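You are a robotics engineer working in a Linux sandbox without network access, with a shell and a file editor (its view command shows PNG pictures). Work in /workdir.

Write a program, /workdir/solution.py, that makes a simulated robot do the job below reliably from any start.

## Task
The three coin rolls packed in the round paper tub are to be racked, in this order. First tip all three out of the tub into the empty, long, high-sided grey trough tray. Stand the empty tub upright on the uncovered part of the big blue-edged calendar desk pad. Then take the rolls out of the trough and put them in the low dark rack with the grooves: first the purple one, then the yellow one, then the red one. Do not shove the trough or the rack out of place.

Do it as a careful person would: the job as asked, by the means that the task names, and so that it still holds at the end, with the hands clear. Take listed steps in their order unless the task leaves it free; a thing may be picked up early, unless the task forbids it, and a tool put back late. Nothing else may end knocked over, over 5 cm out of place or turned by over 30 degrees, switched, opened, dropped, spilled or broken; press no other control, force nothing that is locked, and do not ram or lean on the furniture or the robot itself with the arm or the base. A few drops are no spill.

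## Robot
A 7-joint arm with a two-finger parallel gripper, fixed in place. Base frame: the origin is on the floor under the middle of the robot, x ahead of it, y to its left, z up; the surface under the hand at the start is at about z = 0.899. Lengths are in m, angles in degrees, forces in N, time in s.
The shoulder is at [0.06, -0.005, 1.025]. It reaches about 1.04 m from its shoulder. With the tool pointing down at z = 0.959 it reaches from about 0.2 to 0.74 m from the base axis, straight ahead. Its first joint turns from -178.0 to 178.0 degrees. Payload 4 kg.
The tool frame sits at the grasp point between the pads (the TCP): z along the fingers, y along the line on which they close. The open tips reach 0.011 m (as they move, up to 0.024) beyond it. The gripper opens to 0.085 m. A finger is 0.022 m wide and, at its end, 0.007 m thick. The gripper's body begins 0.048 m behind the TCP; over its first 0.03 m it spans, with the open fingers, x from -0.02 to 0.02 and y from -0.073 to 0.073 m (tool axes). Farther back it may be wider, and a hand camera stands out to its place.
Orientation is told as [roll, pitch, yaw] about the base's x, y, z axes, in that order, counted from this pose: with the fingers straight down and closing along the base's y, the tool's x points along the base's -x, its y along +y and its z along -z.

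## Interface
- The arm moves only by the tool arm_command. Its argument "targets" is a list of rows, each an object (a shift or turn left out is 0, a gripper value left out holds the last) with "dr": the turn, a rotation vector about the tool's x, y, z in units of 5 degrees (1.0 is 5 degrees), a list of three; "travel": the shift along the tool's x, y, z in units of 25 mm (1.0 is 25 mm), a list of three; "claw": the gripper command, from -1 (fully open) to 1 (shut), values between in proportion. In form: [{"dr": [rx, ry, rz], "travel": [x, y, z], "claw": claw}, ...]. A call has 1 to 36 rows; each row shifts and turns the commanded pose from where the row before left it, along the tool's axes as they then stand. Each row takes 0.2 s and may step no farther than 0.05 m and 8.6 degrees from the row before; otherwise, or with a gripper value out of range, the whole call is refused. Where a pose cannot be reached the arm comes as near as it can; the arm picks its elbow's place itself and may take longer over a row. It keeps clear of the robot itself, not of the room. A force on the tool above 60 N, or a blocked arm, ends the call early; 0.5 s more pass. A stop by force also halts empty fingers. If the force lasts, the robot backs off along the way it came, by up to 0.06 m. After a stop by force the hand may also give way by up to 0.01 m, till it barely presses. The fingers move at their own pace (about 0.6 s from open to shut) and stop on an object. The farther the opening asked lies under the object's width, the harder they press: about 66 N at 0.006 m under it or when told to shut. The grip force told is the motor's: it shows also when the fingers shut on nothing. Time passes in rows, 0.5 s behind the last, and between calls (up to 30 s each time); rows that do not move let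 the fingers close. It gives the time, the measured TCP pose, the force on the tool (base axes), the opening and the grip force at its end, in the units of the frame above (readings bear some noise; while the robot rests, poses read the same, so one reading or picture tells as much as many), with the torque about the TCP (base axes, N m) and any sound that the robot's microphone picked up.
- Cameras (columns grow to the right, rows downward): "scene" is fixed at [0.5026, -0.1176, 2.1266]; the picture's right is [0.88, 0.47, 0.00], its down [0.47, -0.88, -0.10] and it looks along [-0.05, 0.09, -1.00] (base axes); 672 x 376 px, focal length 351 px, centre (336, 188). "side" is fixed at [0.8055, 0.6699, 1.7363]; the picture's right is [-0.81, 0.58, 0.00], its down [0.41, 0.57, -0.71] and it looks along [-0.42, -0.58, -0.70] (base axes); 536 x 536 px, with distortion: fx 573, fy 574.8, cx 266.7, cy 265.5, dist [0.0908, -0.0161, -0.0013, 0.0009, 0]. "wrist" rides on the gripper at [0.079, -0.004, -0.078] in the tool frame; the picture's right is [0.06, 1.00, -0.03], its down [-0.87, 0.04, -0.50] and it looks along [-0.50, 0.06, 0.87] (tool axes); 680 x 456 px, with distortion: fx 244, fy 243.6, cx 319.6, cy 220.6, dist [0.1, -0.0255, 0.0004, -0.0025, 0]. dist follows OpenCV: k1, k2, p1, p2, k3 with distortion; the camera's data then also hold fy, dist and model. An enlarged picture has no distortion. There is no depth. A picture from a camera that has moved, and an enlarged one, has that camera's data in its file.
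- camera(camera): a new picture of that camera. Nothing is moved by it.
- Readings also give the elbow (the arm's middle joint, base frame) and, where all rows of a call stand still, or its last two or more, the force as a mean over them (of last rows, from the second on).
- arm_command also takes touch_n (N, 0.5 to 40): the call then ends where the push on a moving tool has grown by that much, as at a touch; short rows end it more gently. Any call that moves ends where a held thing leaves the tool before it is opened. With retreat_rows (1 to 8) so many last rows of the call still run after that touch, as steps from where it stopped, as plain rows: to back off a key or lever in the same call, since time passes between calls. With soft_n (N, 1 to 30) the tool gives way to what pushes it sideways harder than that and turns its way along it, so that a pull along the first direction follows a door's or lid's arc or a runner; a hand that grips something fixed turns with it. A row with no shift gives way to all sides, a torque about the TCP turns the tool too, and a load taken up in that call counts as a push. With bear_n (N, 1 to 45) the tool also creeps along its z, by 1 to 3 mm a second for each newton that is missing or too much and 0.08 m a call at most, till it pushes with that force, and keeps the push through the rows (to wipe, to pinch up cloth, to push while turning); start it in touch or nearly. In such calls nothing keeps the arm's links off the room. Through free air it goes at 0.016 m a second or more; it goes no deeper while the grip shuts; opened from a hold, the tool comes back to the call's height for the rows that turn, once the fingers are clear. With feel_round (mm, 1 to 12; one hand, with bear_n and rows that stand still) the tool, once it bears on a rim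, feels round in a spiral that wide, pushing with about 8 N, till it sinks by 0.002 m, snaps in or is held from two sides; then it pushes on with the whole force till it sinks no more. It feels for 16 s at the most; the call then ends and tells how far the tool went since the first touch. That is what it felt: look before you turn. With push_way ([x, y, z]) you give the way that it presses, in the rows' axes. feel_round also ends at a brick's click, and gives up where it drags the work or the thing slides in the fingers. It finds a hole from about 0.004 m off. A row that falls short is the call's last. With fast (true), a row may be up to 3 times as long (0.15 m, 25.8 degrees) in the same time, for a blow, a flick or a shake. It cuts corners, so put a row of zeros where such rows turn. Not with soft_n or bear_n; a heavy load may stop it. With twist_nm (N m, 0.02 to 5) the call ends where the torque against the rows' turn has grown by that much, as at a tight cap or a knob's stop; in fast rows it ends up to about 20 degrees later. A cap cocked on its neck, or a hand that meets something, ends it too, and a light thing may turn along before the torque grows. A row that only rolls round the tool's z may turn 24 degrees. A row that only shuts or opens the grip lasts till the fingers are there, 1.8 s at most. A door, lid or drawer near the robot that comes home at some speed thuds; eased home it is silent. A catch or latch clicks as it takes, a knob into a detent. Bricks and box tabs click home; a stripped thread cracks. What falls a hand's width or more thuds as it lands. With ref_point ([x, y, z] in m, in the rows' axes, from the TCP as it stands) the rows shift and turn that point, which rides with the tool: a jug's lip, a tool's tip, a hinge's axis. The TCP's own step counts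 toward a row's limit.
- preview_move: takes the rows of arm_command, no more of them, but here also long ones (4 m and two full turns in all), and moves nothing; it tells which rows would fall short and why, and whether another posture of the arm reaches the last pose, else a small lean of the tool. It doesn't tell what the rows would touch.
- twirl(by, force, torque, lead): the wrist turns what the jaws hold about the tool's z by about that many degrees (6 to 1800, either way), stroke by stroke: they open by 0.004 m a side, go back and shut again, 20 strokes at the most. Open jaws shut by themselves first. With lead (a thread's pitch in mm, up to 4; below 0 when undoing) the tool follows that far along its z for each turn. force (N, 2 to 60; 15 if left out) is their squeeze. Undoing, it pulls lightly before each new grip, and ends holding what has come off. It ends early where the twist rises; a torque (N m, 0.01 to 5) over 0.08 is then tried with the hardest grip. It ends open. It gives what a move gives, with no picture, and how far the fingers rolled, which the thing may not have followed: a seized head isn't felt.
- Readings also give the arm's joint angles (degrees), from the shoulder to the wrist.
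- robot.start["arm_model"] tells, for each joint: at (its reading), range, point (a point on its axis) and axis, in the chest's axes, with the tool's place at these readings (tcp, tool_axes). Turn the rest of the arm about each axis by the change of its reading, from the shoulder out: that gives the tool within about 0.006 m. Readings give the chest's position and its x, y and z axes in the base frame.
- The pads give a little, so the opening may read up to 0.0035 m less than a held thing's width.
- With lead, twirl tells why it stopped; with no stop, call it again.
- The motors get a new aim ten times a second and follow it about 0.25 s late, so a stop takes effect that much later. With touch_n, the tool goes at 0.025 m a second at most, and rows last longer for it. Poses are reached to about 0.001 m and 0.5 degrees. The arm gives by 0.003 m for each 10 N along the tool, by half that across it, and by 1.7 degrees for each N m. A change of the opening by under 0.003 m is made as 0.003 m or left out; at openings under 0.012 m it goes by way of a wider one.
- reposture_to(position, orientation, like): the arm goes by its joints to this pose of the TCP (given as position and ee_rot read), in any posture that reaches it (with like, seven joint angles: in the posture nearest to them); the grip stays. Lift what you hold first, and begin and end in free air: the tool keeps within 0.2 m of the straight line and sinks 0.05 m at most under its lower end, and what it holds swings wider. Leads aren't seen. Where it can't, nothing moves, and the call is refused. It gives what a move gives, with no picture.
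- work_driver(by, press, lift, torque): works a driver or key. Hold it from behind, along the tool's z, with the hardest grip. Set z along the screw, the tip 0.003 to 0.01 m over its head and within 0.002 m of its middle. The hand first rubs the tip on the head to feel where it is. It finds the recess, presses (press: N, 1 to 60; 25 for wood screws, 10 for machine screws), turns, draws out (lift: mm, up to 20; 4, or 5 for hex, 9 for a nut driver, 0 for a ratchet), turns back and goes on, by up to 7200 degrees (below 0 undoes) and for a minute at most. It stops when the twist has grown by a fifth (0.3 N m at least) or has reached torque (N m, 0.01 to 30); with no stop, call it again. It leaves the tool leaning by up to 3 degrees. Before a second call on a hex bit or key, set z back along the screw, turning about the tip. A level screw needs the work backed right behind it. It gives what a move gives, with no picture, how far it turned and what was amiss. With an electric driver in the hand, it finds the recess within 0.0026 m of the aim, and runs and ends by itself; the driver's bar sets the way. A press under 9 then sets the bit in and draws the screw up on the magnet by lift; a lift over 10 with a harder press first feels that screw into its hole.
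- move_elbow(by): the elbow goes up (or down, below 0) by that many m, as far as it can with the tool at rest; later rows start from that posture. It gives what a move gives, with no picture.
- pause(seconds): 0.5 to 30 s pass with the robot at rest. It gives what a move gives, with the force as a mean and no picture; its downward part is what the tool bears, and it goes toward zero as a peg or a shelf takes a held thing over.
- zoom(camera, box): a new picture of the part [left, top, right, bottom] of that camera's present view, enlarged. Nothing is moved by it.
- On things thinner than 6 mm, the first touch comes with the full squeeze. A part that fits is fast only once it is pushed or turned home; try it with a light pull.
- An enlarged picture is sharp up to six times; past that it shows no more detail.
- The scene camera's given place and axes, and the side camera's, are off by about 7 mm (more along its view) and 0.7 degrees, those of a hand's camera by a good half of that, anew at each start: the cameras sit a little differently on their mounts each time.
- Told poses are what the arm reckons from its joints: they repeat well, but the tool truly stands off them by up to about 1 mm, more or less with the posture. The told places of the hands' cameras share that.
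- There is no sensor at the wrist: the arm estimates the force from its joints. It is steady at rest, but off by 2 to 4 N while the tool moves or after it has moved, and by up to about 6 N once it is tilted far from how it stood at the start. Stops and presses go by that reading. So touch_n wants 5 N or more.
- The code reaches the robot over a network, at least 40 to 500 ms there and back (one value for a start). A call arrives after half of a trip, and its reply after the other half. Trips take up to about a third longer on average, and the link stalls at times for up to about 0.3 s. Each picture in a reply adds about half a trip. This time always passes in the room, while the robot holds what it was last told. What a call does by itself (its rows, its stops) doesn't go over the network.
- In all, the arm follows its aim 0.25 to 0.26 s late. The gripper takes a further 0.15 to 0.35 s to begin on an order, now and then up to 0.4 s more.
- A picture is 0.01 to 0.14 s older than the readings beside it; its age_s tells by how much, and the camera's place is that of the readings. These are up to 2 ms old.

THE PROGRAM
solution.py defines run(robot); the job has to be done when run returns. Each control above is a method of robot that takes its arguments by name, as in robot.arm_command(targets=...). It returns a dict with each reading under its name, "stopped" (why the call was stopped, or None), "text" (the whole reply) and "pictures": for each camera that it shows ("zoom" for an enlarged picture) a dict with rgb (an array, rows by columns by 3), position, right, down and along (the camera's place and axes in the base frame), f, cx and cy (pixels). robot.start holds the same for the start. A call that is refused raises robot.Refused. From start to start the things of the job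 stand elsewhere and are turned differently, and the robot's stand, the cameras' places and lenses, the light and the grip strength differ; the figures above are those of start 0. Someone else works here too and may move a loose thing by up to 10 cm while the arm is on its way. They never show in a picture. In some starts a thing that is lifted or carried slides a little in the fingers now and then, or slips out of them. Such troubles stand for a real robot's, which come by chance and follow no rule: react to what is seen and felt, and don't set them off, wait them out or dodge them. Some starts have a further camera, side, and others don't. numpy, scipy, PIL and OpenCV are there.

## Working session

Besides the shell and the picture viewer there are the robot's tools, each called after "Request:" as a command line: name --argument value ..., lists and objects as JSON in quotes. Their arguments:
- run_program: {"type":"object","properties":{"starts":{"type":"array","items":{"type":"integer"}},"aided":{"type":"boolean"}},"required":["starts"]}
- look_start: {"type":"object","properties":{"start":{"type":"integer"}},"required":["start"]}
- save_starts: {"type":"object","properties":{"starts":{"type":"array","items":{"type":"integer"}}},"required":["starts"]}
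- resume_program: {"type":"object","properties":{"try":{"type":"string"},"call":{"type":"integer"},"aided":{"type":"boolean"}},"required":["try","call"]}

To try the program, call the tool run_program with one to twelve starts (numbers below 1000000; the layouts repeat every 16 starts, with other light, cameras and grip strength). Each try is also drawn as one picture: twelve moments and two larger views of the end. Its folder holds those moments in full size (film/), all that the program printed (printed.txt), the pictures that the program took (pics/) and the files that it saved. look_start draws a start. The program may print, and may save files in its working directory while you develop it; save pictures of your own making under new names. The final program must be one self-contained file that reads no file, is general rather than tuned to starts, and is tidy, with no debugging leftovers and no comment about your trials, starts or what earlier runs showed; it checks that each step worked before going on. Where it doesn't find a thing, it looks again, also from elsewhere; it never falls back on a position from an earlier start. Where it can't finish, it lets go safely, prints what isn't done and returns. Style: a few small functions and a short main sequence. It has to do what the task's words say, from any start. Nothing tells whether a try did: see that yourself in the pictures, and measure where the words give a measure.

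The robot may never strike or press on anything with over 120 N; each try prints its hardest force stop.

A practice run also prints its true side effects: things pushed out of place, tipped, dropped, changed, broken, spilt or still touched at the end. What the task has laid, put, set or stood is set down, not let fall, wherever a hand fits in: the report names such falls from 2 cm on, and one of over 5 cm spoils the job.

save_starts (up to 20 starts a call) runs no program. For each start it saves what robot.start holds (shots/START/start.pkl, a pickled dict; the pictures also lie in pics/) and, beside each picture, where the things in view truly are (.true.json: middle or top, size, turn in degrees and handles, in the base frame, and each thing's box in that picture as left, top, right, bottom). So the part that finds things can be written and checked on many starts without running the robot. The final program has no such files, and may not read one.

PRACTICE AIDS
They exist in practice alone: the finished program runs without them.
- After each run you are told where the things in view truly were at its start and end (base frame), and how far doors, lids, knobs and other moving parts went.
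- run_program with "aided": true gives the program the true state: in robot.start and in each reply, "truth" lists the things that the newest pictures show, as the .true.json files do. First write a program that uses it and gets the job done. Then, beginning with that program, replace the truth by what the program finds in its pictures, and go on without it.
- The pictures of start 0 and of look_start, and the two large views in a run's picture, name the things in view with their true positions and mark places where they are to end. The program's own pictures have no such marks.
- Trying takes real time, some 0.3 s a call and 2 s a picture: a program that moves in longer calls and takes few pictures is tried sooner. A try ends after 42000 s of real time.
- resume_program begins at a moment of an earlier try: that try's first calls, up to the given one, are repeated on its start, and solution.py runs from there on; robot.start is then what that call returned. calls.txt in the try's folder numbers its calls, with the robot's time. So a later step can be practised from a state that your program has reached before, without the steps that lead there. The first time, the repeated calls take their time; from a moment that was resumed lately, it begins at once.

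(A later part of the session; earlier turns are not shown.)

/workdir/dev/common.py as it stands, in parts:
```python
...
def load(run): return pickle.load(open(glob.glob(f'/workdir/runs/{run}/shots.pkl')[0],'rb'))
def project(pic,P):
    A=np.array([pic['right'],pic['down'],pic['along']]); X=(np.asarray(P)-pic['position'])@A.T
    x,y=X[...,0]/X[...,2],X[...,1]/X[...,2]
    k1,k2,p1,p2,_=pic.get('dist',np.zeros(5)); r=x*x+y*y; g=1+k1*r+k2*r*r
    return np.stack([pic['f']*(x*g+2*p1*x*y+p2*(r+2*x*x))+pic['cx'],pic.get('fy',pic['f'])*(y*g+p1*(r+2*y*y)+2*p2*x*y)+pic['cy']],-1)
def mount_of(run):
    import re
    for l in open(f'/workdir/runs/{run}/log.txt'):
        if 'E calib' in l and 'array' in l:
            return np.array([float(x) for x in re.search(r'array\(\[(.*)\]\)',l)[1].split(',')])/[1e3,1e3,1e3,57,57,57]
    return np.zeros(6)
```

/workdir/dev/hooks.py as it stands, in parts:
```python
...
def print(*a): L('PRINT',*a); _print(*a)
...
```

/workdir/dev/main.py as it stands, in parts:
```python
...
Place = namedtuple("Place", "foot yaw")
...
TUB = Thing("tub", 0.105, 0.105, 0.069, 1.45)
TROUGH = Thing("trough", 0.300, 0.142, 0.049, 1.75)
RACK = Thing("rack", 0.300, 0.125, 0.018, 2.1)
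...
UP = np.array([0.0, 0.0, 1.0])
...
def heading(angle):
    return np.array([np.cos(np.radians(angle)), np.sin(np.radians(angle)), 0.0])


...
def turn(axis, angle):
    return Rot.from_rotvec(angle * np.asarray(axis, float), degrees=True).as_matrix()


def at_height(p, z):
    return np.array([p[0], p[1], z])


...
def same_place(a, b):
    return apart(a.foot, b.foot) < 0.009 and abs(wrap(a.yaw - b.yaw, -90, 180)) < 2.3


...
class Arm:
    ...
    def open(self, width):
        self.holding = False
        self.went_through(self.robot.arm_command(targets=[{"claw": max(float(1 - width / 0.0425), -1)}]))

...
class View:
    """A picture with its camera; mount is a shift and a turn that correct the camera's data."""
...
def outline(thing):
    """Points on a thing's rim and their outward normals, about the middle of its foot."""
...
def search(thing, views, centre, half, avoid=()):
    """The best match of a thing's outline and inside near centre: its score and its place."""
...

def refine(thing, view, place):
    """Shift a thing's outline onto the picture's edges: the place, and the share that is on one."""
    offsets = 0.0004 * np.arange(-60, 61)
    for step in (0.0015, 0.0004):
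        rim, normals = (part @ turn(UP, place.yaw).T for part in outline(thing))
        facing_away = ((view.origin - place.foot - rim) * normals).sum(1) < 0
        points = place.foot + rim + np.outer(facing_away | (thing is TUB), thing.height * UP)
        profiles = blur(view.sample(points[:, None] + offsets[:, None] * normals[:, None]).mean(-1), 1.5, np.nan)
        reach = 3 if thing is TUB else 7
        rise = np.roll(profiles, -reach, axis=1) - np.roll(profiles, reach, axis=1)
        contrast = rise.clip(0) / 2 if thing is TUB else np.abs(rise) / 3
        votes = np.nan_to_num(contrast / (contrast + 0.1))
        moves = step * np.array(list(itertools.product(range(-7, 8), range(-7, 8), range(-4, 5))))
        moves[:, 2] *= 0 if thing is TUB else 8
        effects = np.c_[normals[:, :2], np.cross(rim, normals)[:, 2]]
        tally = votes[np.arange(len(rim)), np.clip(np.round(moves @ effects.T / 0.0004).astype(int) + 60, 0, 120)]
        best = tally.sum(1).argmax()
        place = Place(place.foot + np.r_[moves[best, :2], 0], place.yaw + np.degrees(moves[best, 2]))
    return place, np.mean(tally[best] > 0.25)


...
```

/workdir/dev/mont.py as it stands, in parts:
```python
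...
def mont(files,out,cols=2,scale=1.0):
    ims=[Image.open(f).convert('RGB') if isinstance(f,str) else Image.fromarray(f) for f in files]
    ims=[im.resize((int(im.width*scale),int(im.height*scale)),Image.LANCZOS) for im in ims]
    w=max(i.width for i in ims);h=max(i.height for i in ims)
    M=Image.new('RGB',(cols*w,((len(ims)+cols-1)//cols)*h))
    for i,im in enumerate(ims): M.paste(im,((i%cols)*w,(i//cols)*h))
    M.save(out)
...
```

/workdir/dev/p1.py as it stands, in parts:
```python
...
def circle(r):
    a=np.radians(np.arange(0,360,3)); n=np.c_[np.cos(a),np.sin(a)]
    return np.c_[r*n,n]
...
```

```bash
cd /workdir; cat dev/hooks.py dev/mk.sh dev/common.py dev/sm.py dev/t19.py; ls runs | tail -20
```

```text
# ================= development hooks (not part of the final program) =================
import pickle as _pk, time as _time, traceback as _tb
_log=open('log.txt','w'); _T={}; _S=[]; _clock=[0]
_N={'tub':'paper tub','trough':'narrow tray','rack':'coin roll tray','purple':'two euro coin roll','yellow':'one euro coin roll','red':'five cent coin roll'}
np.set_printoptions(precision=1,suppress=True,linewidth=200)
def L(*a): _log.write('%5.1f '%_clock[0]+' '.join(str(x) for x in a)+'\n'); _log.flush()
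_print=print
def print(*a): L('PRINT',*a); _print(*a)
class _Proxy:
    def __init__(s,r): s._r=r; s.start=r.start; s.Refused=r.Refused; s.n=0; s.note(r.start,'start')
    def note(s,r,name):
        _clock[0]=r.get('clock',_clock[0]) if hasattr(r,'get') else _clock[0]
        for t in r.get('truth') or []:
            o=_T.get(t['name'])
            if o and t['name'] in _N.values() and 'centre' in o and np.linalg.norm(np.array(o['centre'])-t['centre'])>0.004:
                L('    moved',[k for k in _N if _N[k]==t['name']][0],o['centre'],'->',t['centre'],'yaw',t['yaw'],'tilt',t['tilt']) if (t['name'] in ('narrow tray','coin roll tray') or name!='arm_command' or s.w>0.07 or 'left' in str(r.get('stopped'))) else None
            _T[t['name']]=t
        s.w=r.get('grip_width',getattr(s,'w',0))
    def __getattr__(s,name):
        f=getattr(s._r,name)
        def g(**k):
            s.n+=1
            try: r=f(**k)
            except s.Refused as e:
                L('  #%d refused'%s.n,name,str(e)[:80]); raise
            s.note(r,name)
            if name=='camera':
                _S.append(dict(n=s.n,cam=k['camera'],pic=r['pictures'][k['camera']],truth=dict(_T),clock=_clock[0]))
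                L('  #%d picture %d'%(s.n,len(_S)-1),k['camera'])
            elif name=='preview_move':
                if 'fall short' in r['text']: L('  #%d preview'%s.n,r['text'][17:130])
            elif 'joint angles' in r:
                if 0.002<r['grip_width']<0.009 and 'paper tub' in _T:
                    t=_T['paper tub']; R=Rot.from_euler('xyz',r['ee_rot'],degrees=True).as_matrix()@DOWN
                    L('    tub in hand',1000*R.T@(np.array(t['centre'])-r['position']),'tilt',t['tilt'],'foot',round(1000*(t['foot_top_z'][0]-_T['narrow tray']['foot_top_z'][0])))
                snd=[l for l in r['text'].split('\n') if 'sound' in l]
                L('  #%d'%s.n,name[:6],len(k.get('targets',[])),r['position'],'q',np.round(r['joint angles']).astype(int).tolist(),'w',r['grip_width'],'g',round(r['grasp_force']),'F',r['wrist_force'],('STOP '+r['stopped']) if r['stopped'] else '',*snd)
            return r
        return g
def _hook(name,show):
    f=globals()[name]
    def g(*a,**k):
        r=f(*a,**k)
        try: show(r,*a,**k)
        except Exception as e: L('hook',name,repr(e))
        return r
    globals()[name]=g
def _perr(thing,p):
    t=_T.get(_N[thing.name])
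    if not t: return np.round(p.foot,3),round(p.yaw)
    return 'err',1000*(p.foot[:2]-t['centre'][:2]),round(wrap(p.yaw-t['yaw']-(90 if thing is TROUGH else 0),-90,180),1) if thing is not TUB else ''
def _rerr(r):
    t=_T.get(_N[r.kind.name])
    if not t: return np.round(r.centre,3),round(bearing(r.axis))
    return 'err',1000*(r.centre-t['centre']),round(wrap(bearing(r.axis)-t['yaw'],-90,180),1),'pitch',round(np.degrees(np.arcsin(r.axis[2])))
_hook('search',lambda r,thing,*a,**k:L('E search',thing.name,'%.2f'%r[0],*_perr(thing,r[1])))
_hook('refine',lambda r,thing,*a,**k:(thing is not RACK or r[1]>.86) and L('E refine',thing.name,'%.2f'%r[1],*_perr(thing,r[0])))
_hook('fit_roll',lambda r,kind,s,*a,**k:L('E roll',kind.name,len(s),'%.2f'%r[1],*_rerr(r[0])))
_hook('calibrate',lambda r,*a:L('E calib',r and (round(1000*(r[0]-PAD-_T['narrow tray']['foot_top_z'][0]),1) if _T else r[0],r[1]*[1e3,1e3,1e3,57,57,57])))
_hook('bare_pad_spot',lambda r,*a:L('E spot',r is not None and np.round(r,3).tolist(),_T.get('desk pad',{}).get('top')))
def _gshow(r,work,kind):
    roll=work.rolls[kind]; rolls=work.rolls.values()
    g=r[0] if r else None
    L('E grasps',roll.kind.name,len(r),g and ('end' if g.endwise else 'side' if g.firm else 'TIP','open %.0f'%(1000*(g.opening-g.width)),'held',1000*g.held,'lean %.0f'%np.degrees(np.arccos(min(1,-g.pose[1][2,2]))),'wrist %.0f'%polar(g.pose)[3]),
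      'in trough',[(o.kind.name[0],np.round(1000*local(o.centre,work.places[TROUGH])).astype(int).tolist(),round(wrap(bearing(o.axis)-work.places[TROUGH].yaw,0,180))) for o in rolls])
_hook('grasps',_gshow)
_hook('make_room',lambda r,work,kind,s:L('NUDGED',kind.name))
_still=Workplace.still_there
def _st(self,thing):
    r=_still(self,thing)
    if not r: L('NUDGED? not still there:',thing.name)
    return r
Workplace.still_there=_st
_hook('lay_flat',lambda r,work,roll:L('NUDGED flat',roll.kind.name))
_hook('packing',lambda r,*a:L('E packing',r))
_run=run
def run(robot):
    t0=_time.time()
    try: _run(_Proxy(robot))
    except Exception: L('CRASH',' | '.join(l.strip() for l in _tb.format_exc().split('\n') if 'solution.py' in l or 'Error' in l or 'Stop' in l))
    for k,n in _N.items():
        if n in _T: L('END',k,_T[n]['centre'],_T[n]['yaw'],_T[n]['tilt'])
    L('real',round(_time.time()-t0))
    _pk.dump(_S,open('shots.pkl','wb'))
cat /workdir/dev/main.py /workdir/dev/hooks.py > /workdir/solution.py
import numpy as np, cv2, pickle, glob, sys
from mont import mont
def load(run): return pickle.load(open(glob.glob(f'/workdir/runs/{run}/shots.pkl')[0],'rb'))
def project(pic,P):
    A=np.array([pic['right'],pic['down'],pic['along']]); X=(np.asarray(P)-pic['position'])@A.T
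    x,y=X[...,0]/X[...,2],X[...,1]/X[...,2]
    k1,k2,p1,p2,_=pic.get('dist',np.zeros(5)); r=x*x+y*y; g=1+k1*r+k2*r*r
    return np.stack([pic['f']*(x*g+2*p1*x*y+p2*(r+2*x*x))+pic['cx'],pic.get('fy',pic['f'])*(y*g+p1*(r+2*y*y)+2*p2*x*y)+pic['cy']],-1)
def mount_of(run):
    import re
    for l in open(f'/workdir/runs/{run}/log.txt'):
        if 'E calib' in l and 'array' in l:
            return np.array([float(x) for x in re.search(r'array\(\[(.*)\]\)',l)[1].split(',')])/[1e3,1e3,1e3,57,57,57]
    return np.zeros(6)
import sys,glob,re
for d in sorted(glob.glob(f'/workdir/runs/{sys.argv[1]}*')):
    print('==',d.split('/')[-1]); seen=set(); worst={}; ref=0; pv=0; qm=0; tilts=[]
    for l in open(d+'/log.txt'):
        l=l.rstrip().replace('np.float64','').replace('array','')
        m=re.search(r'E (refine|search|roll) (\w+) (?:(\d) )?([\d.]+)(?: err \[([^\]]*)\])?',l)
        if m:
            e=max(abs(float(x)) for x in m[5].split()) if m[5] else 0
            if m[1]=='search': continue
            k=m[2] if m[1]=='refine' else 'roll'+m[3]; w=worst.setdefault(k,[0,9]); w[0]=max(w[0],e); w[1]=min(w[1],float(m[4]))
            if e>5 and k!='roll1' or e>8: print(l[:120])
            continue
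        if 'E grasps' in l:
            if l in seen: continue
            seen.add(l)
            k=l.split()[3]
            if k in seen and 'None' not in l or k!='purple' and 'TIP' not in l and 'None' not in l: continue
            seen.add(k); print((l if k=='purple' or 'None' in l or 'TIP' in l else l.split('in trough')[0]).replace("'",'').replace('  ',' ')[:210]); continue
        if 'tub in hand' in l: tilts.append(re.search(r'tilt (\d+)',l)[1]); continue
        m=re.search(r' g (\d+) F',l); qm=max(qm,int(m[1])) if m else qm
        if 'refused' in l: ref+=1; continue
        if 'preview' in l: pv+=1; continue
        if 'STOP' in l and 'as much as was asked' in l: continue
        if re.search('STOP|NUDGED|moved|PRINT|CRASH|hook|sound',l): print(re.sub(r' q \[[^\]]*\]','',l)[:200])
        if 'real' in l: print(l,'grip',qm,'tilts',*tilts,'refused',ref,'previews',pv,{k:(round(v[0],1),v[1]) for k,v in worst.items()})
import re,os
from common import *
from main import *
rng=np.random.default_rng(0)
for run in [r for r in sorted(os.listdir('/workdir/runs')) if r[:3] in sys.argv[1:]]:
    S=load(run); m=mount_of(run)
    for i in range(8,len(S)-1):
        if S[i]['cam']=='wrist' and S[i+1]['cam']=='scene' and S[i+1]['n']==S[i]['n']+1:
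            t=S[i]['truth']['narrow tray']; true=Place(at_height(t['centre'],t['foot_top_z'][0]),t['yaw']+90)
            known,_=refine(TROUGH,View(S[5]['pic'],m),true); v=View(S[i]['pic'],m)
            def test(k):
                p,share=refine(TROUGH,v,k); return 1000*apart(p.foot,k.foot),abs(p.yaw-k.yaw),share
            F=np.array([test(Place(known.foot+rng.uniform(.02,.1)*heading(rng.uniform(0,360)),known.yaw+rng.uniform(-8,8))) for _ in range(40)])
            print(run,np.round(test(known),2),'false share',np.percentile(F[:,2],[50,100]).round(2),'accepted',np.mean((F[:,0]<6)&(F[:,1]<1.5)))
025_start37
025_start45
025_start47
026_start45
027_start45
028_start45
029_start45
030_start45
030_start48
030_start49
030_start58
030_start60
030_start62
031_start45
032_start50
032_start51
032_start52
032_start53
032_start54
032_start59
```

```bash
cd /workdir; for r in runs/032_*; do echo == $r; grep -B4 "not still there" $r/log.txt | cut -c1-170 | grep -E "picture|not still|refine"; done; cat dev/mont.py
```

```text
== runs/032_start50
== runs/032_start51
 59.1   #24 picture 9 wrist
 59.1 E refine trough 0.27 err [-7.4 -9.8] 4.4
 59.1 NUDGED? not still there: trough
103.6   #43 picture 13 wrist
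103.6 E refine trough 0.29 err [-7.4 -9. ] 3.9
103.6 NUDGED? not still there: trough
172.6   #74 picture 21 wrist
172.6 NUDGED? not still there: rack
225.6   #100 picture 26 wrist
225.6 NUDGED? not still there: rack
== runs/032_start52
159.6   #78 picture 21 wrist
159.6 NUDGED? not still there: rack
== runs/032_start53
184.7   #91 picture 23 wrist
184.7 NUDGED? not still there: rack
== runs/032_start54
== runs/032_start59
117.1   #55 picture 17 wrist
117.1 NUDGED? not still there: rack
168.6   #81 picture 22 wrist
168.6 NUDGED? not still there: rack
import sys
from PIL import Image
def mont(files,out,cols=2,scale=1.0):
    ims=[Image.open(f).convert('RGB') if isinstance(f,str) else Image.fromarray(f) for f in files]
    ims=[im.resize((int(im.width*scale),int(im.height*scale)),Image.LANCZOS) for im in ims]
    w=max(i.width for i in ims);h=max(i.height for i in ims)
    M=Image.new('RGB',(cols*w,((len(ims)+cols-1)//cols)*h))
    for i,im in enumerate(ims): M.paste(im,((i%cols)*w,(i//cols)*h))
    M.save(out)
if __name__=='__main__':
    mont(sys.argv[3:],'/tmp/m.png',int(sys.argv[1]),float(sys.argv[2]))
```

```bash
cd /workdir/dev; cat > t20.py <<'E'
from common import *
from main import *
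ims=[]
for run,i,thing in [('032_start51',9,TROUGH),('032_start51',21,RACK),('032_start51',26,RACK),('032_start52',21,RACK),('032_start53',23,RACK),('032_start59',17,RACK)]:
    S=load(run); m=mount_of(run); s=S[i]
    t=s['truth']['narrow tray' if thing is TROUGH else 'coin roll tray']
    true=Place(at_height(t['centre'],t['foot_top_z'][0]),t['yaw']+(90 if thing is TROUGH else 0))
    v=View(s['pic'],m); p,share=refine(thing,v,true); print(run,i,share,1000*(p.foot-true.foot),p.yaw-true.yaw)
    im=s['pic']['rgb'].copy()
    rim,n=(x@turn(UP,true.yaw).T for x in outline(thing))
    fa=((v.origin-true.foot-rim)*n).sum(1)<0
    for u in project(s['pic'],true.foot+rim+np.outer(fa,thing.height*UP)):
        if abs(u).max()<2000: cv2.circle(im,tuple(int(x) for x in u),1,(255,0,0),-1)
    ims.append(im)
mont(ims,'/tmp/m.png',2,1)
E
python t20.py
```

```text
032_start51 9 0.2887323943661972 [-2.2 -1.9  0. ] 0.6875493541569853
032_start51 21 0.33088235294117646 [-2.2 -5.5  0. ] 0.5042028597151216
032_start51 26 0.3161764705882353 [-0.8 -2.8  0. ] 0.6875493541569853
032_start52 21 0.375 [-1.5  8.2  0. ] 0.8708958485988489
032_start53 23 0.30514705882352944 [-1.9 -7.2  0. ] -0.18334649444186368
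032_start59 17 0.3161764705882353 [-9.9 13.3  0. ] 0.0
```

View /tmp/m.png

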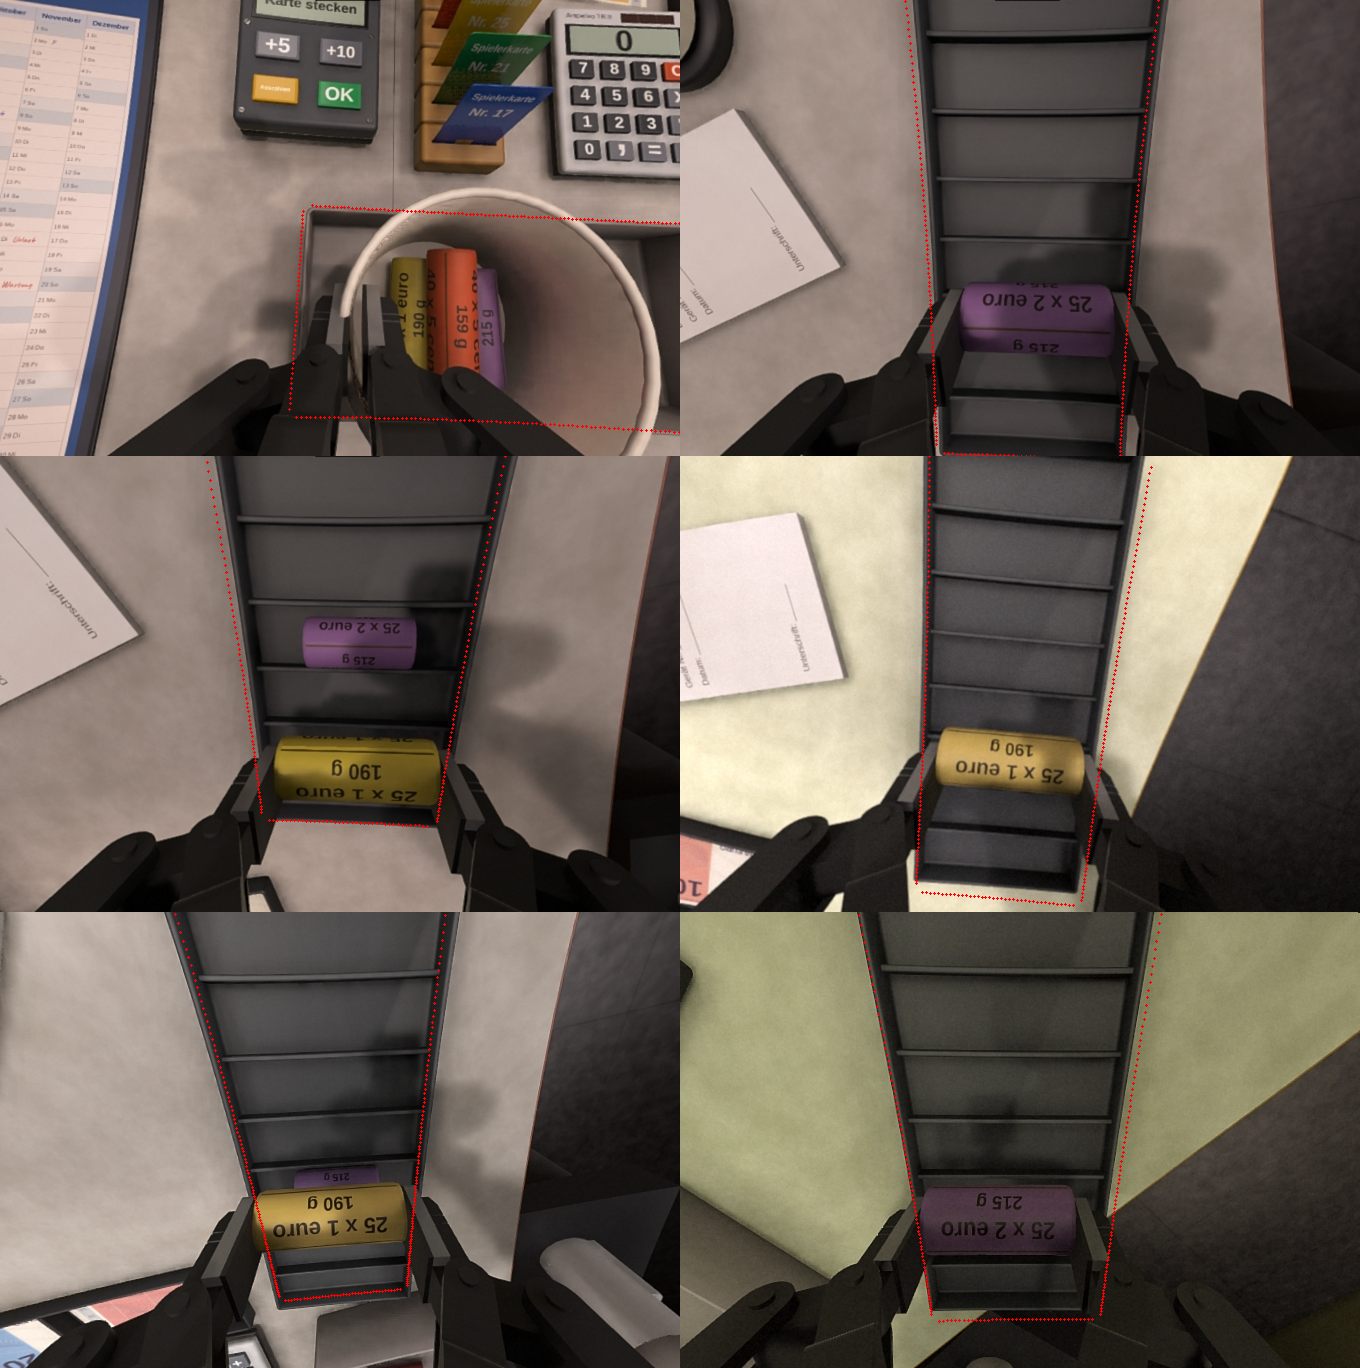

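```bash
cd /workdir/dev; cp main.py main_v5.py
python - <<'E'
s=open('main.py').read()
s=s.replace('def refine(thing, view, place):','def refine(thing, view, place, steps=(0.0015, 0.0004)):').replace('    for step in (0.0015, 0.0004):','    for step in steps:')
open('main.py','w').write(s)
E
cat > t21.py <<'E'
import re,os
from common import *
from main import *
rng=np.random.default_rng(0)
N={TUB:'paper tub',TROUGH:'narrow tray',RACK:'coin roll tray'}
for run in [r for r in sorted(os.listdir('/workdir/runs')) if r[:3] in sys.argv[1:]]:
    S=load(run); m=mount_of(run); w=0; W={}
    for l in open(f'/workdir/runs/{run}/log.txt'):
        a=re.search(r' w ([\d.]+) g (\d+)',l)
        if a: w=float(a[1]),int(a[2])
        a=re.search(r'picture (\d+) wrist',l)
        if a: W[int(a[1])]=w
    for i,(w,g) in W.items():
        s=S[i]; pos=np.array(s['pic']['position'])
        if g>10 and w>.018: thing=RACK
        elif g>10 and w<.01 and S[i+1]['cam']=='wrist': thing=TROUGH
        elif g<10 and .017<w<.021 and i>0 and W.get(i-1,(0,))[0]>.03: thing=TUB
        else: continue
        t=s['truth'][N[thing]]; true=Place(at_height(t['centre'],t['foot_top_z'][0]),t['yaw']+(90 if thing is TROUGH else 0))
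        v=View(s['pic'],m)
        test=lambda k:refine(thing,v,k,(0.0005,))[1]
        F=np.array([test(Place(true.foot+rng.uniform(.015,.1)*heading(rng.uniform(0,360)),true.yaw+rng.uniform(-8,8))) for _ in range(40)])
        print(run,i,thing.name,round(test(true),2),'false',np.percentile(F,[50,90,100]).round(2))
E
python t21.py 030 032 | sort -k3,3 -k4,4n
```

```text
032_start53 23 rack 0.31 false [0.08 0.3  0.44]
032_start51 26 rack 0.32 false [0.09 0.3  0.41]
032_start53 17 rack 0.32 false [0.06 0.25 0.32]
032_start54 17 rack 0.32 false [0.09 0.23 0.32]
032_start54 21 rack 0.32 false [0.09 0.29 0.33]
032_start59 17 rack 0.32 false [0.07 0.27 0.34]
032_start59 22 rack 0.32 false [0.07 0.16 0.32]
032_start59 27 rack 0.32 false [0.14 0.29 0.35]
032_start51 21 rack 0.33 false [0.08 0.29 0.33]
032_start52 17 rack 0.33 false [0.07 0.16 0.33]
032_start52 21 rack 0.36 false [0.09 0.31 0.47]
032_start50 25 rack 0.38 false [0.08 0.28 0.36]
032_start50 21 rack 0.39 false [0.12 0.36 0.5 ]
032_start54 25 rack 0.4 false [0.13 0.3  0.36]
032_start50 17 rack 0.43 false [0.12 0.36 0.5 ]
032_start51 31 rack 0.46 false [0.16 0.28 0.37]
032_start52 26 rack 0.48 false [0.11 0.26 0.43]
032_start53 28 rack 0.71 false [0.25 0.45 0.57]
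032_start51 22 rack 1.0 false [0.3  0.55 0.68]
032_start51 27 rack 1.0 false [0.2  0.52 0.69]
032_start52 22 rack 1.0 false [0.22 0.5  0.73]
032_start53 24 rack 1.0 false [0.2  0.42 0.65]
032_start59 18 rack 1.0 false [0.26 0.49 0.63]
032_start59 23 rack 1.0 false [0.28 0.5  0.56]
032_start51 13 trough 0.29 false [0.19 0.27 0.32]
032_start51 9 trough 0.3 false [0.21 0.3  0.38]
032_start52 9 trough 0.36 false [0.22 0.3  0.33]
032_start53 9 trough 0.4 false [0.16 0.32 0.4 ]
032_start59 9 trough 0.4 false [0.26 0.35 0.47]
032_start50 9 trough 0.42 false [0.21 0.3  0.41]
032_start54 9 trough 0.42 false [0.14 0.25 0.28]
030_start49 9 tub 0.62 false [0.1  0.26 0.35]
030_start45 9 tub 0.98 false [0.17 0.31 0.37]
030_start48 9 tub 1.0 false [0.13 0.22 0.37]
030_start58 10 tub 1.0 false [0.13 0.31 0.42]
030_start60 9 tub 1.0 false [0.11 0.25 0.29]
030_start62 9 tub 1.0 false [0.12 0.27 0.4 ]
032_start50 8 tub 1.0 false [0.12 0.28 0.38]
032_start51 8 tub 1.0 false [0.16 0.29 0.36]
032_start52 8 tub 1.0 false [0.1  0.28 0.36]
032_start53 8 tub 1.0 false [0.12 0.24 0.38]
032_start54 8 tub 1.0 false [0.14 0.26 0.3 ]
032_start59 8 tub 1.0 false [0.12 0.29 0.37]
```

```bash
cd /workdir; grep -l -E "moved (trough|rack)" runs/*/log.txt; for f in runs/*start39/log.txt; do echo $f; grep -B7 -A3 -m1 "moved trough" $f | cut -c1-170; done; ls runs/004*; 
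```

```text
runs/016_start16/log.txt
runs/017_start26/log.txt
runs/017_start28/log.txt
runs/022_start33/log.txt
runs/022_start37/log.txt
runs/022_start39/log.txt
runs/022_start41/log.txt
runs/022_start45/log.txt
runs/023_start45/log.txt
runs/028_start45/log.txt
runs/029_start45/log.txt
runs/030_start45/log.txt
runs/030_start60/log.txt
runs/022_start39/log.txt
146.0   #63 picture 16 wrist
146.0 E search trough 1.55 err [-4.7  2.2] -2.0
146.0 E refine trough 0.97 err [-5.1  2.2] -1.0
146.0 E roll yellow 1 1.00 err [-1.5  0.1  0. ] 0.5 pitch 0
146.0 E roll red 1 0.94 err [-1.2 -0.6  0. ] 0.0 pitch 0
146.0 E grasps yellow 224 ('end', 'open 14', 'held', array([ 3. ,  0. , 13.1]), 'lean 0', 'wrist -55') in trough [('p', [-514, -60, 30], 87), ('y', [-116, 2, 16], 91), ('
148.7   #64 arm_co 1 [0.324, -0.0665, 1.0636] q [-94, 43, -128, 114, 39, 84, -33] w 0.0741 F [-1.3, 0.8, -1.4] 
156.5     moved trough [0.393, -0.059, 0.919] -> [0.378, -0.077, 0.919] yaw 15.0 tilt 0
156.5     moved yellow [0.402, -0.172, 0.91] -> [0.4, -0.187, 0.911] yaw 15.0 tilt 123
156.5     moved red [0.399, -0.195, 0.909] -> [0.4, -0.212, 0.909] yaw -165.0 tilt 120
156.5   #65 repost 0 [0.4, -0.1692, 1.0134] q [-14, 12, 16, 100, -4, 69, -51] w 0.0741 F [-3.1, -0.8, -1.7] 
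calls.txt
film.png
log.txt
printed.txt
solution.py
```

```bash
cd /workdir; for f in $(grep -l -E "moved (trough|rack)" runs/*/log.txt); do echo $f; grep -A3 -m2 -E "moved (trough|rack)" $f | grep -E "moved (trough|rack)|#" | sed 's/ q \[[^]]*\]//' | cut -c1-190|head -3; done; sed -n '/#60 /,/#68 /p' runs/022_start39/log.txt | cut -c1-150 | grep "#"
```

```text
runs/016_start16/log.txt
109.4     moved trough [0.403, -0.002, 0.924] -> [0.438, -0.058, 0.924] yaw 7.0 tilt 0
109.4   #48 arm_co 13 [0.4402, -0.3754, 0.9548] w 0.0569 F [-1.3, 1.0, -2.0] 
109.4   #49 picture 14 wrist
runs/017_start26/log.txt
 74.3     moved trough [0.393, -0.018, 0.933] -> [0.392, -0.039, 0.933] yaw 97.0 tilt 0
 74.3   #23 arm_co 18 [0.3411, 0.0629, 1.044] w 0.0056 F [-0.3, 0.4, -9.2] 
 79.1     moved trough [0.392, -0.039, 0.933] -> [0.392, -0.016, 0.933] yaw 100.0 tilt 0
runs/017_start28/log.txt
 77.5     moved trough [0.42, -0.083, 0.925] -> [0.418, -0.088, 0.925] yaw 91.0 tilt 0
 77.5   #32 arm_co 24 [0.3816, 0.0009, 1.033] w 0.0063 F [-0.5, -0.4, -6.2] 
 81.8   #33 arm_co 19 [0.3824, -0.0714, 1.0384] w 0.0069 F [-1.7, -1.2, -6.8] 
runs/022_start33/log.txt
 76.5     moved trough [0.468, -0.068, 0.922] -> [0.469, -0.072, 0.922] yaw -7.0 tilt 0
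 76.5   #26 arm_co 24 [0.427, -0.0914, 1.0025] w 0.0061 F [-0.4, 5.3, -0.7] 
runs/022_start37/log.txt
157.7     moved trough [0.398, -0.089, 0.92] -> [0.415, -0.088, 0.92] yaw -176.0 tilt 0
157.7   #63 arm_co 6 [0.4205, -0.202, 0.9466] w 0.0 F [-3.4, -0.3, 8.0] 
159.0   #64 arm_co 3 [0.4219, -0.201, 1.0018] w 0.0 F [0.4, -0.1, -0.8] 
runs/022_start39/log.txt
156.5     moved trough [0.393, -0.059, 0.919] -> [0.378, -0.077, 0.919] yaw 15.0 tilt 0
156.5   #65 repost 0 [0.4, -0.1692, 1.0134] w 0.0741 F [-3.1, -0.8, -1.7] 
runs/022_start41/log.txt
 72.0     moved trough [0.493, -0.052, 0.917] -> [0.494, -0.056, 0.917] yaw 13.0 tilt 0
 72.0   #30 arm_co 24 [0.4735, -0.0798, 1.0112] w 0.006 F [-2.5, -3.5, 1.3] 
runs/022_start45/log.txt
 64.5     moved trough [0.439, -0.038, 0.921] -> [0.434, -0.039, 0.921] yaw 1.0 tilt 0
 64.5   #25 arm_co 18 [0.4007, -0.0747, 1.0206] w 0.004 F [-4.2, -2.0, 17.1] 
 67.9     moved trough [0.434, -0.039, 0.921] -> [0.425, -0.041, 0.921] yaw 1.0 tilt 0
runs/023_start45/log.txt
 61.8     moved trough [0.439, -0.038, 0.921] -> [0.439, -0.043, 0.921] yaw 0.0 tilt 0
 87.5     moved trough [0.439, -0.043, 0.921] -> [0.437, -0.111, 0.921] yaw -2.0 tilt 0
 87.5   #23 arm_co 1 [0.4002, 0.1352, 0.9849] w 0.0199 F [-2.1, -2.8, -3.5] 
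runs/028_start45/log.txt
333.3     moved trough [0.441, -0.04, 0.921] -> [0.445, -0.025, 0.921] yaw 0.0 tilt 0
333.3   #9 arm_co 5 [0.4123, -0.153, 0.946] w 0.0 g 16 F [-0.5, -3.1, 3.9] 
334.8   #10 arm_co 4 [0.4122, -0.1523, 1.0037] w 0.0 g 18 F [-0.6, -2.0, -0.6] 
runs/029_start45/log.txt
294.7     moved trough [0.439, -0.042, 0.921] -> [0.437, -0.055, 0.921] yaw -1.0 tilt 0
294.7   #78 arm_co 1 [0.4121, -0.1551, 0.9338] w 0.0 g 20 F [1.0, -2.1, 0.3] 
296.2   #79 arm_co 1 [0.4122, -0.155, 0.9339] w 0.0229 g 0 F [0.9, -2.0, 0.3] 
runs/030_start45/log.txt
215.9     moved trough [0.439, -0.039, 0.921] -> [0.439, -0.046, 0.921] yaw 1.0 tilt 0
215.9   #97 arm_co 1 [0.4703, -0.1532, 0.932] w 0.0 g 21 F [2.0, -0.6, -1.7] 
217.4   #98 arm_co 1 [0.4702, -0.1533, 0.9321] w 0.0229 g 0 F [2.2, -1.1, -1.7] 
runs/030_start60/log.txt
 85.9     moved trough [0.42, -0.083, 0.925] -> [0.42, -0.09, 0.925] yaw 91.0 tilt 0
 85.9   #39 arm_co 24 [0.4172, -0.1068, 1.0944] w 0.0067 g 78 F [5.4, -1.0, -2.1] 
139.7   #60 refused reposture_to it found no way there; nothing moved
146.0   #62 arm_co 17 [0.3237, -0.066, 1.0639] q [-95, 42, -129, 114, 39, 84, -33] w 0.0673 F [-0.2, 0.7, -1.0] 
146.0   #63 picture 16 wrist
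148.7   #64 arm_co 1 [0.324, -0.0665, 1.0636] q [-94, 43, -128, 114, 39, 84, -33] w 0.0741 F [-1.3, 0.8, -1.4] 
156.5   #65 repost 0 [0.4, -0.1692, 1.0134] q [-14, 12, 16, 100, -4, 69, -51] w 0.0741 F [-3.1, -0.8, -1.7] 
156.5   #66 picture 17 wrist
156.5   #67 refused reposture_to it found no way there; nothing moved
161.4   #69 arm_co 14 [0.3227, -0.0662, 1.0636] q [-4, -14, 13, 116, -2, 67, 24] w 0.0741 F [-0.3, -0.2, -0.5] 
161.4   #70 picture 18 wrist
165.8   #71 arm_co 1 [0.3229, -0.0664, 1.0633] q [-4, -14, 13, 116, -2, 67, 24] w 0.0 F [0.0, 0.1, -0.5] 
168.3   #72 repost 0 [0.399, -0.1881, 1.026] q [-38, 13, -11, 96, 3, 71, 42] w 0.0 F [-3.5, 1.7, 0.4] 
169.6   #73 arm_co 2 [0.3979, -0.1876, 0.9907] q [-38, 14, -11, 101, 3, 65, 41] w 0.0 F [-1.6, -0.3, 1.0] 
172.3   #74 arm_co 5 [0.3982, -0.1878, 0.9457] q [-37, 18, -10, 106, 4, 57, 40] w 0.0 F [-2.6, 1.7, 6.2] 
173.7   #75 arm_co 3 [0.4079, -0.1851, 0.9457] q [-36, 18, -10, 104, 4, 57, 39] w 0.0 F [-4.2, 2.1, 6.3] 
175.1   #76 arm_co 3 [0.4084, -0.1849, 1.0023] q [-36, 15, -10, 98, 3, 68, 40] w 0.0 F [-2.0, 0.2, -1.3] 
177.4   #77 repost 0 [0.3127, -0.0928, 1.0639] q [-54, -12, -18, 114, -14, 70, 55] w 0.0 F [1.1, -0.7, 1.2] 
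177.4   #78 picture 19 wrist
180.2   #79 arm_co 1 [0.313, -0.093, 1.0639] q [-54, -12, -18, 114, -14, 70, 55] w 0.0745 F [1.3, -0.7, 1.3] 
186.2   #80 repost 0 [0.4089, -0.1844, 1.0133] q [-16, 14, 15, 97, -4, 70, -43] w 0.0745 F [-0.9, 0.3, 0.5] 
186.2   #81 picture 20 wrist
188.4   #83 arm_co 1 [0.4089, -0.1843, 1.0134] q [-16, 14, 15, 97, -4, 70, -43] w 0.0745 F [-0.9, 0.2, 0.5] 
189.6   #84 arm_co 2 [0.4085, -0.1831, 0.978] q [-16, 16, 15, 102, -4, 63, -42] w 0.0745 F [-0.5, 0.3, 1.1] 
192.8   #85 arm_co 6 [0.4086, -0.1831, 0.9229] q [-17, 20, 14, 108, -6, 54, -41] w 0.0745 F [-1.5, -0.7, 0.2] 
194.9   #86 arm_co 1 [0.4083, -0.1831, 0.9228] q [-17, 20, 14, 108, -6, 53, -41] w 0.0598 F [-0.8, 0.0, 0.3] 
196.8   #87 arm_co 5 [0.4087, -0.1828, 0.9861] q [-16, 15, 15, 101, -4, 65, -43] w 0.0598 F [-1.7, -0.1, -2.3] 
200.6   #88 arm_co 15 [0.5052, -0.515, 0.9475] q [-38, 50, 20, 50, -9, 72, -33] w 0.0598 F [-0.4, -0.6, -1.2] 
202.5   #89 arm_co 3 [0.5047, -0.5149, 0.9219] q [-38, 50, 20, 54, -9, 68, -33] w 0.0598 F [-0.9, 0.5, 2.7] 
203.9   #90 arm_co 1 [0.5042, -0.5149, 0.9196] q [-38, 51, 20, 54, -9, 68, -33] w 0.0704 F [-0.3, 1.3, -0.1] 
205.8   #91 arm_co 5 [0.5039, -0.5148, 1.0043] q [-39, 48, 21, 42, -9, 81, -33] w 0.0704 F [-1.3, 0.0, -2.6] 
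212.8   #92 repost 0 [0.4445, -0.5812, 1.0323] q [-63, 66, -92, 6, 79, 107, 57] w 0.0704 F [-2.1, 1.7, -0.1] 
212.8   #93 picture 21 wrist
220.2   #94 repost 0 [0.313, -0.093, 1.0639] q [-53, -12, -17, 114, -14, 70, 55] w 0.0704 F [-1.8, -0.3, -1.3] 
220.2   #95 picture 22 wrist
222.8   #96 arm_co 1 [0.3132, -0.0933, 1.0641] q [-53, -12, -17, 114, -14, 70, 55] w 0.0772 F [-1.6, 0.3, -2.0] 
228.6   #97 repost 0 [0.3978, -0.2074, 1.0101] q [-20, 14, 14, 97, -4, 69, -39] w 0.0772 F [-0.9, -0.1, 1.0] 
228.6   #98 picture 23 wrist
230.6   #100 arm_co 1 [0.3978, -0.2073, 1.0102] q [-20, 14, 14, 97, -4, 69, -39] w 0.0772 F [-0.9, 0.0, 0.8] 
232.0   #101 arm_co 2 [0.3974, -0.2072, 0.9741] q [-21, 16, 14, 102, -4, 63, -38] w 0.0772 F [-1.9, -0.7, 1.6] 
235.1   #102 arm_co 6 [0.3968, -0.207, 0.9195] q [-21, 20, 14, 108, -6, 53, -37] w 0.0772 F [0.5, 0.8, 1.7] 
237.2   #103 arm_co 1 [0.3976, -0.2069, 0.92] q [-21, 20, 14, 107, -6, 53, -37] w 0.0687 F [-0.8, -0.3, 0.2] 
239.1   #104 arm_co 5 [0.3976, -0.2069, 0.9864] q [-20, 15, 15, 100, -4, 65, -38] w 0.0687 F [-0.6, 0.1, -2.6] 
245.3   #105 arm_co 27 [0.513, -0.5947, 0.9458] q [-51, 53, -12, 47, 28, 64, 131] w 0.0687 F [-1.9, -1.4, -1.3] 
247.2   #106 arm_co 3 [0.513, -0.5954, 0.9214] q [-51, 54, -12, 49, 28, 60, 130] w 0.0687 F [-1.7, -0.9, 3.0] 
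249.3   #107 arm_co 1 [0.513, -0.5952, 0.9212] q [-51, 54, -12, 49, 28, 60, 130] w 0.0789 F [-0.6, -1.4, 0.2] 
251.1   #108 arm_co 5 [0.513, -0.5944, 1.0038] q [-50, 52, -13, 38, 27, 73, 136] w 0.0789 F [0.2, -1.2, -1.2] 
256.2   #109 repost 0 [0.4445, -0.5819, 1.0321] q [-61, 66, -99, 2, 87, 108, 59] w 0.0789 F [-1.5, -0.2, 1.2] 
256.2   #110 picture 24 wrist
```

```bash
cd /workdir; ls runs/022_start39; cat runs/022_start39/printed.txt | head; sed -n 60,67p runs/022_start39/calls.txt | cut -c1-250; cat > solution.py <<'E'
def run(robot):
    for t in robot.camera(camera="wrist")["truth"]:
        if "tray" in t["name"]: print(t["name"], t["centre"], t["yaw"])
E
```

```text
calls.txt
film.png
log.txt
printed.txt
shots.pkl
solution.py
60 148.7 s arm_command
61 156.5 s reposture_to
62 156.9 s camera
63 157.7 s preview_move
64 161.4 s arm_command
65 161.8 s camera
66 165.8 s arm_command
67 168.3 s reposture_to
```

Request:
resume_program --try "022_start39" --call 61 --aided true

```text
start 39: the program ran to its end; ended at 153 s after 1 calls; force stops 0; side effects: none; picture: runs/033_start39/film.png
truly, at the start (base frame, m): paper tub middle [0.477, 0.179, 0.929], turned -84.0 degrees; narrow tray middle [0.393, -0.056, 0.919], turned 8.0 degrees; desk pad top [0.452, 0.367, 0.898], turned -83.0 degrees; two euro coin roll middle [0.491, 0.181, 0.911], turned -84.0 degrees; coin roll tray middle [0.511, -0.576, 0.904], turned -85.0 degrees; one euro coin roll middle [0.46, 0.176, 0.91], turned 95.0 degrees; five cent coin roll middle [0.474, 0.179, 0.929], turned -85.0 degrees; pay out key middle [0.609, 0.15, 0.928], slid to -0.0 (shut 0.0, open 0.002); ok key middle [0.615, 0.098, 0.928], slid to -0.0 (shut 0.0, open 0.002); plus five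 key middle [0.647, 0.154, 0.928], slid to -0.0 (shut 0.0, open 0.002); plus ten key middle [0.653, 0.103, 0.928], slid to -0.0 (shut 0.0, open 0.002); desk pad middle [0.472, 0.546, 0.896], turned -83.0 degrees; player card middle [0.57, -0.027, 0.942], turned -77.0 degrees; mug middle [0.319, 0.618, 0.939], turned 136.0 degrees; card terminal middle [0.68, 0.132, 0.923], turned -83.0 degrees; player card middle [0.605, -0.019, 0.942], turned -77.0 degrees
truly, at the end (base frame, m): paper tub middle [0.468, 0.386, 0.932], turned -91.0 degrees; narrow tray middle [0.393, -0.059, 0.919], turned 8.0 degrees; desk pad top [0.452, 0.367, 0.898], turned -83.0 degrees; two euro coin roll middle [0.511, -0.56, 0.912], turned -175.0 degrees; coin roll tray middle [0.511, -0.576, 0.904], turned -85.0 degrees; one euro coin roll middle [0.402, -0.172, 0.91], turned 8.0 degrees; five cent coin roll middle [0.399, -0.195, 0.909], turned -172.0 degrees; zero key middle [0.589, -0.126, 0.914], slid to -0.0 (shut 0.0, open 0.002); comma key middle [0.594, -0.154, 0.914], slid to -0.0 (shut 0.0, open 0.002); equals key middle [0.598, -0.182, 0.914], slid to -0.0 (shut 0.0, open 0.002); plus key middle [0.602, -0.209, 0.914], slid to -0.0 (shut 0.0, open 0.002); player card middle [0.57, -0.027, 0.942], turned -77.0 degrees; one key middle [0.615, -0.122, 0.914], slid to -0.0 (shut 0.0, open 0.002); two key middle [0.619, -0.15, 0.914], slid to -0.0 (shut 0.0, open 0.002); three key middle [0.624, -0.178, 0.914], slid to -0.0 (shut 0.0, open 0.002); minus key middle [0.628, -0.205, 0.914], slid to -0.0 (shut 0.0, open 0.002)
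truly, parts that move: pay out key slides from 0 (shut) to 2 (open) mm: -0 at the start, -0 to -0 on the way, -0 at the end; ok key slides from 0 (shut) to 2 (open) mm: -0 at the start, -0 to -0 on the way, -0 at the end; plus five key slides from 0 (shut) to 2 (open) mm: -0 at the start, -0 to -0 on the way, -0 at the end; plus ten key slides from 0 (shut) to 2 (open) mm: -0 at the start, -0 to -0 on the way, -0 at the end; zero key slides from 0 (shut) to 2 (open) mm: -0 at the start, -0 to -0 on the way, -0 at the end; comma key slides from 0 (shut) to 2 (open) mm: -0 at the start, -0 to -0 on the way, -0 at the end; one key slides from 0 (shut) to 2 (open) mm: -0 at the start, -0 to -0 on the way, -0 at the end; equals key slides from 0 (shut) to 2 (open) mm: -0 at the start, -0 to -0 on the way, -0 at the end
narrow tray [0.393, -0.059, 0.919] 8.0
coin roll tray [0.511, -0.576, 0.904] -85.0
```

```bash
cd /workdir/dev; python - <<'E'
s=open('t21.py').read()
a=s.index("        test=lambda")
s=s[:a]+'''        if pos[2]>t['foot_top_z'][0]+.23 and thing is RACK: continue
        def test(k):
            p,wide=refine(thing,v,k); near=refine(thing,v,k,(0.0005,))[1]
            wider=refine(thing,v,k,(0.003,0.001,0.0004))[1]
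            return same_place(p,k) and wide>(.5 if thing is TUB else .15), near>max(.9*wide,.5 if thing is TUB else .25), near>max(.85*wider,.5 if thing is TUB else .25)
        T=np.array([test(Place(true.foot+rng.uniform(0,.004)*heading(rng.uniform(0,360)),true.yaw+rng.uniform(-1,1))) for _ in range(10)])
        F=np.array([test(Place(true.foot+rng.uniform(.02,.1)*heading(rng.uniform(0,360)),true.yaw+rng.uniform(-10,10))) for _ in range(50)])
        print(run,i,thing.name,T.mean(0),'false',F.mean(0))
'''
open('t22.py','w').write(s)
E
python t22.py 032 | sort -k3,3
```

```text
032_start50 17 rack [0.7 1.  0.1] false [0. 0. 0.]
032_start50 21 rack [0.8 1.  1. ] false [0.02 0.02 0.04]
032_start50 25 rack [0.7 1.  0.3] false [0.02 0.06 0.08]
032_start51 21 rack [0.7 1.  1. ] false [0.   0.08 0.08]
032_start51 26 rack [0.5 1.  1. ] false [0.04 0.04 0.06]
032_start51 31 rack [1. 1. 1.] false [0.02 0.08 0.16]
032_start52 17 rack [0.9 1.  1. ] false [0.02 0.08 0.08]
032_start52 21 rack [0.7 1.  0.6] false [0.02 0.04 0.1 ]
032_start52 26 rack [1. 1. 1.] false [0.02 0.   0.02]
032_start53 17 rack [0.9 1.  1. ] false [0.04 0.08 0.08]
032_start53 23 rack [0.7 1.  0.9] false [0.   0.02 0.06]
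032_start53 28 rack [1. 1. 1.] false [0.08 0.06 0.14]
032_start54 17 rack [0.9 1.  1. ] false [0.02 0.04 0.04]
032_start54 21 rack [0.4 1.  1. ] false [0.02 0.   0.02]
032_start54 25 rack [1. 1. 1.] false [0.06 0.06 0.08]
032_start59 17 rack [0.8 1.  1. ] false [0.   0.06 0.12]
032_start59 22 rack [0.5 1.  1. ] false [0.02 0.1  0.12]
032_start59 27 rack [0.2 0.8 0.2] false [0.1  0.06 0.06]
032_start50 9 trough [1. 1. 1.] false [0.06 0.08 0.14]
032_start51 13 trough [0.6 1.  1. ] false [0.14 0.1  0.1 ]
032_start51 9 trough [0.8 1.  1. ] false [0.04 0.1  0.04]
032_start52 9 trough [1. 1. 1.] false [0.18 0.18 0.16]
032_start53 9 trough [0.6 1.  1. ] false [0.04 0.12 0.22]
032_start54 9 trough [1. 1. 1.] false [0.06 0.06 0.14]
032_start59 9 trough [1. 1. 1.] false [0.1  0.2  0.24]
032_start50 8 tub [1. 1. 1.] false [0. 0. 0.]
032_start51 8 tub [1. 1. 1.] false [0. 0. 0.]
032_start52 8 tub [1. 1. 1.] false [0. 0. 0.]
032_start53 8 tub [1. 1. 1.] false [0. 0. 0.]
032_start54 8 tub [1. 1. 1.] false [0. 0. 0.]
032_start59 8 tub [1. 1. 1.] false [0. 0. 0.]
```

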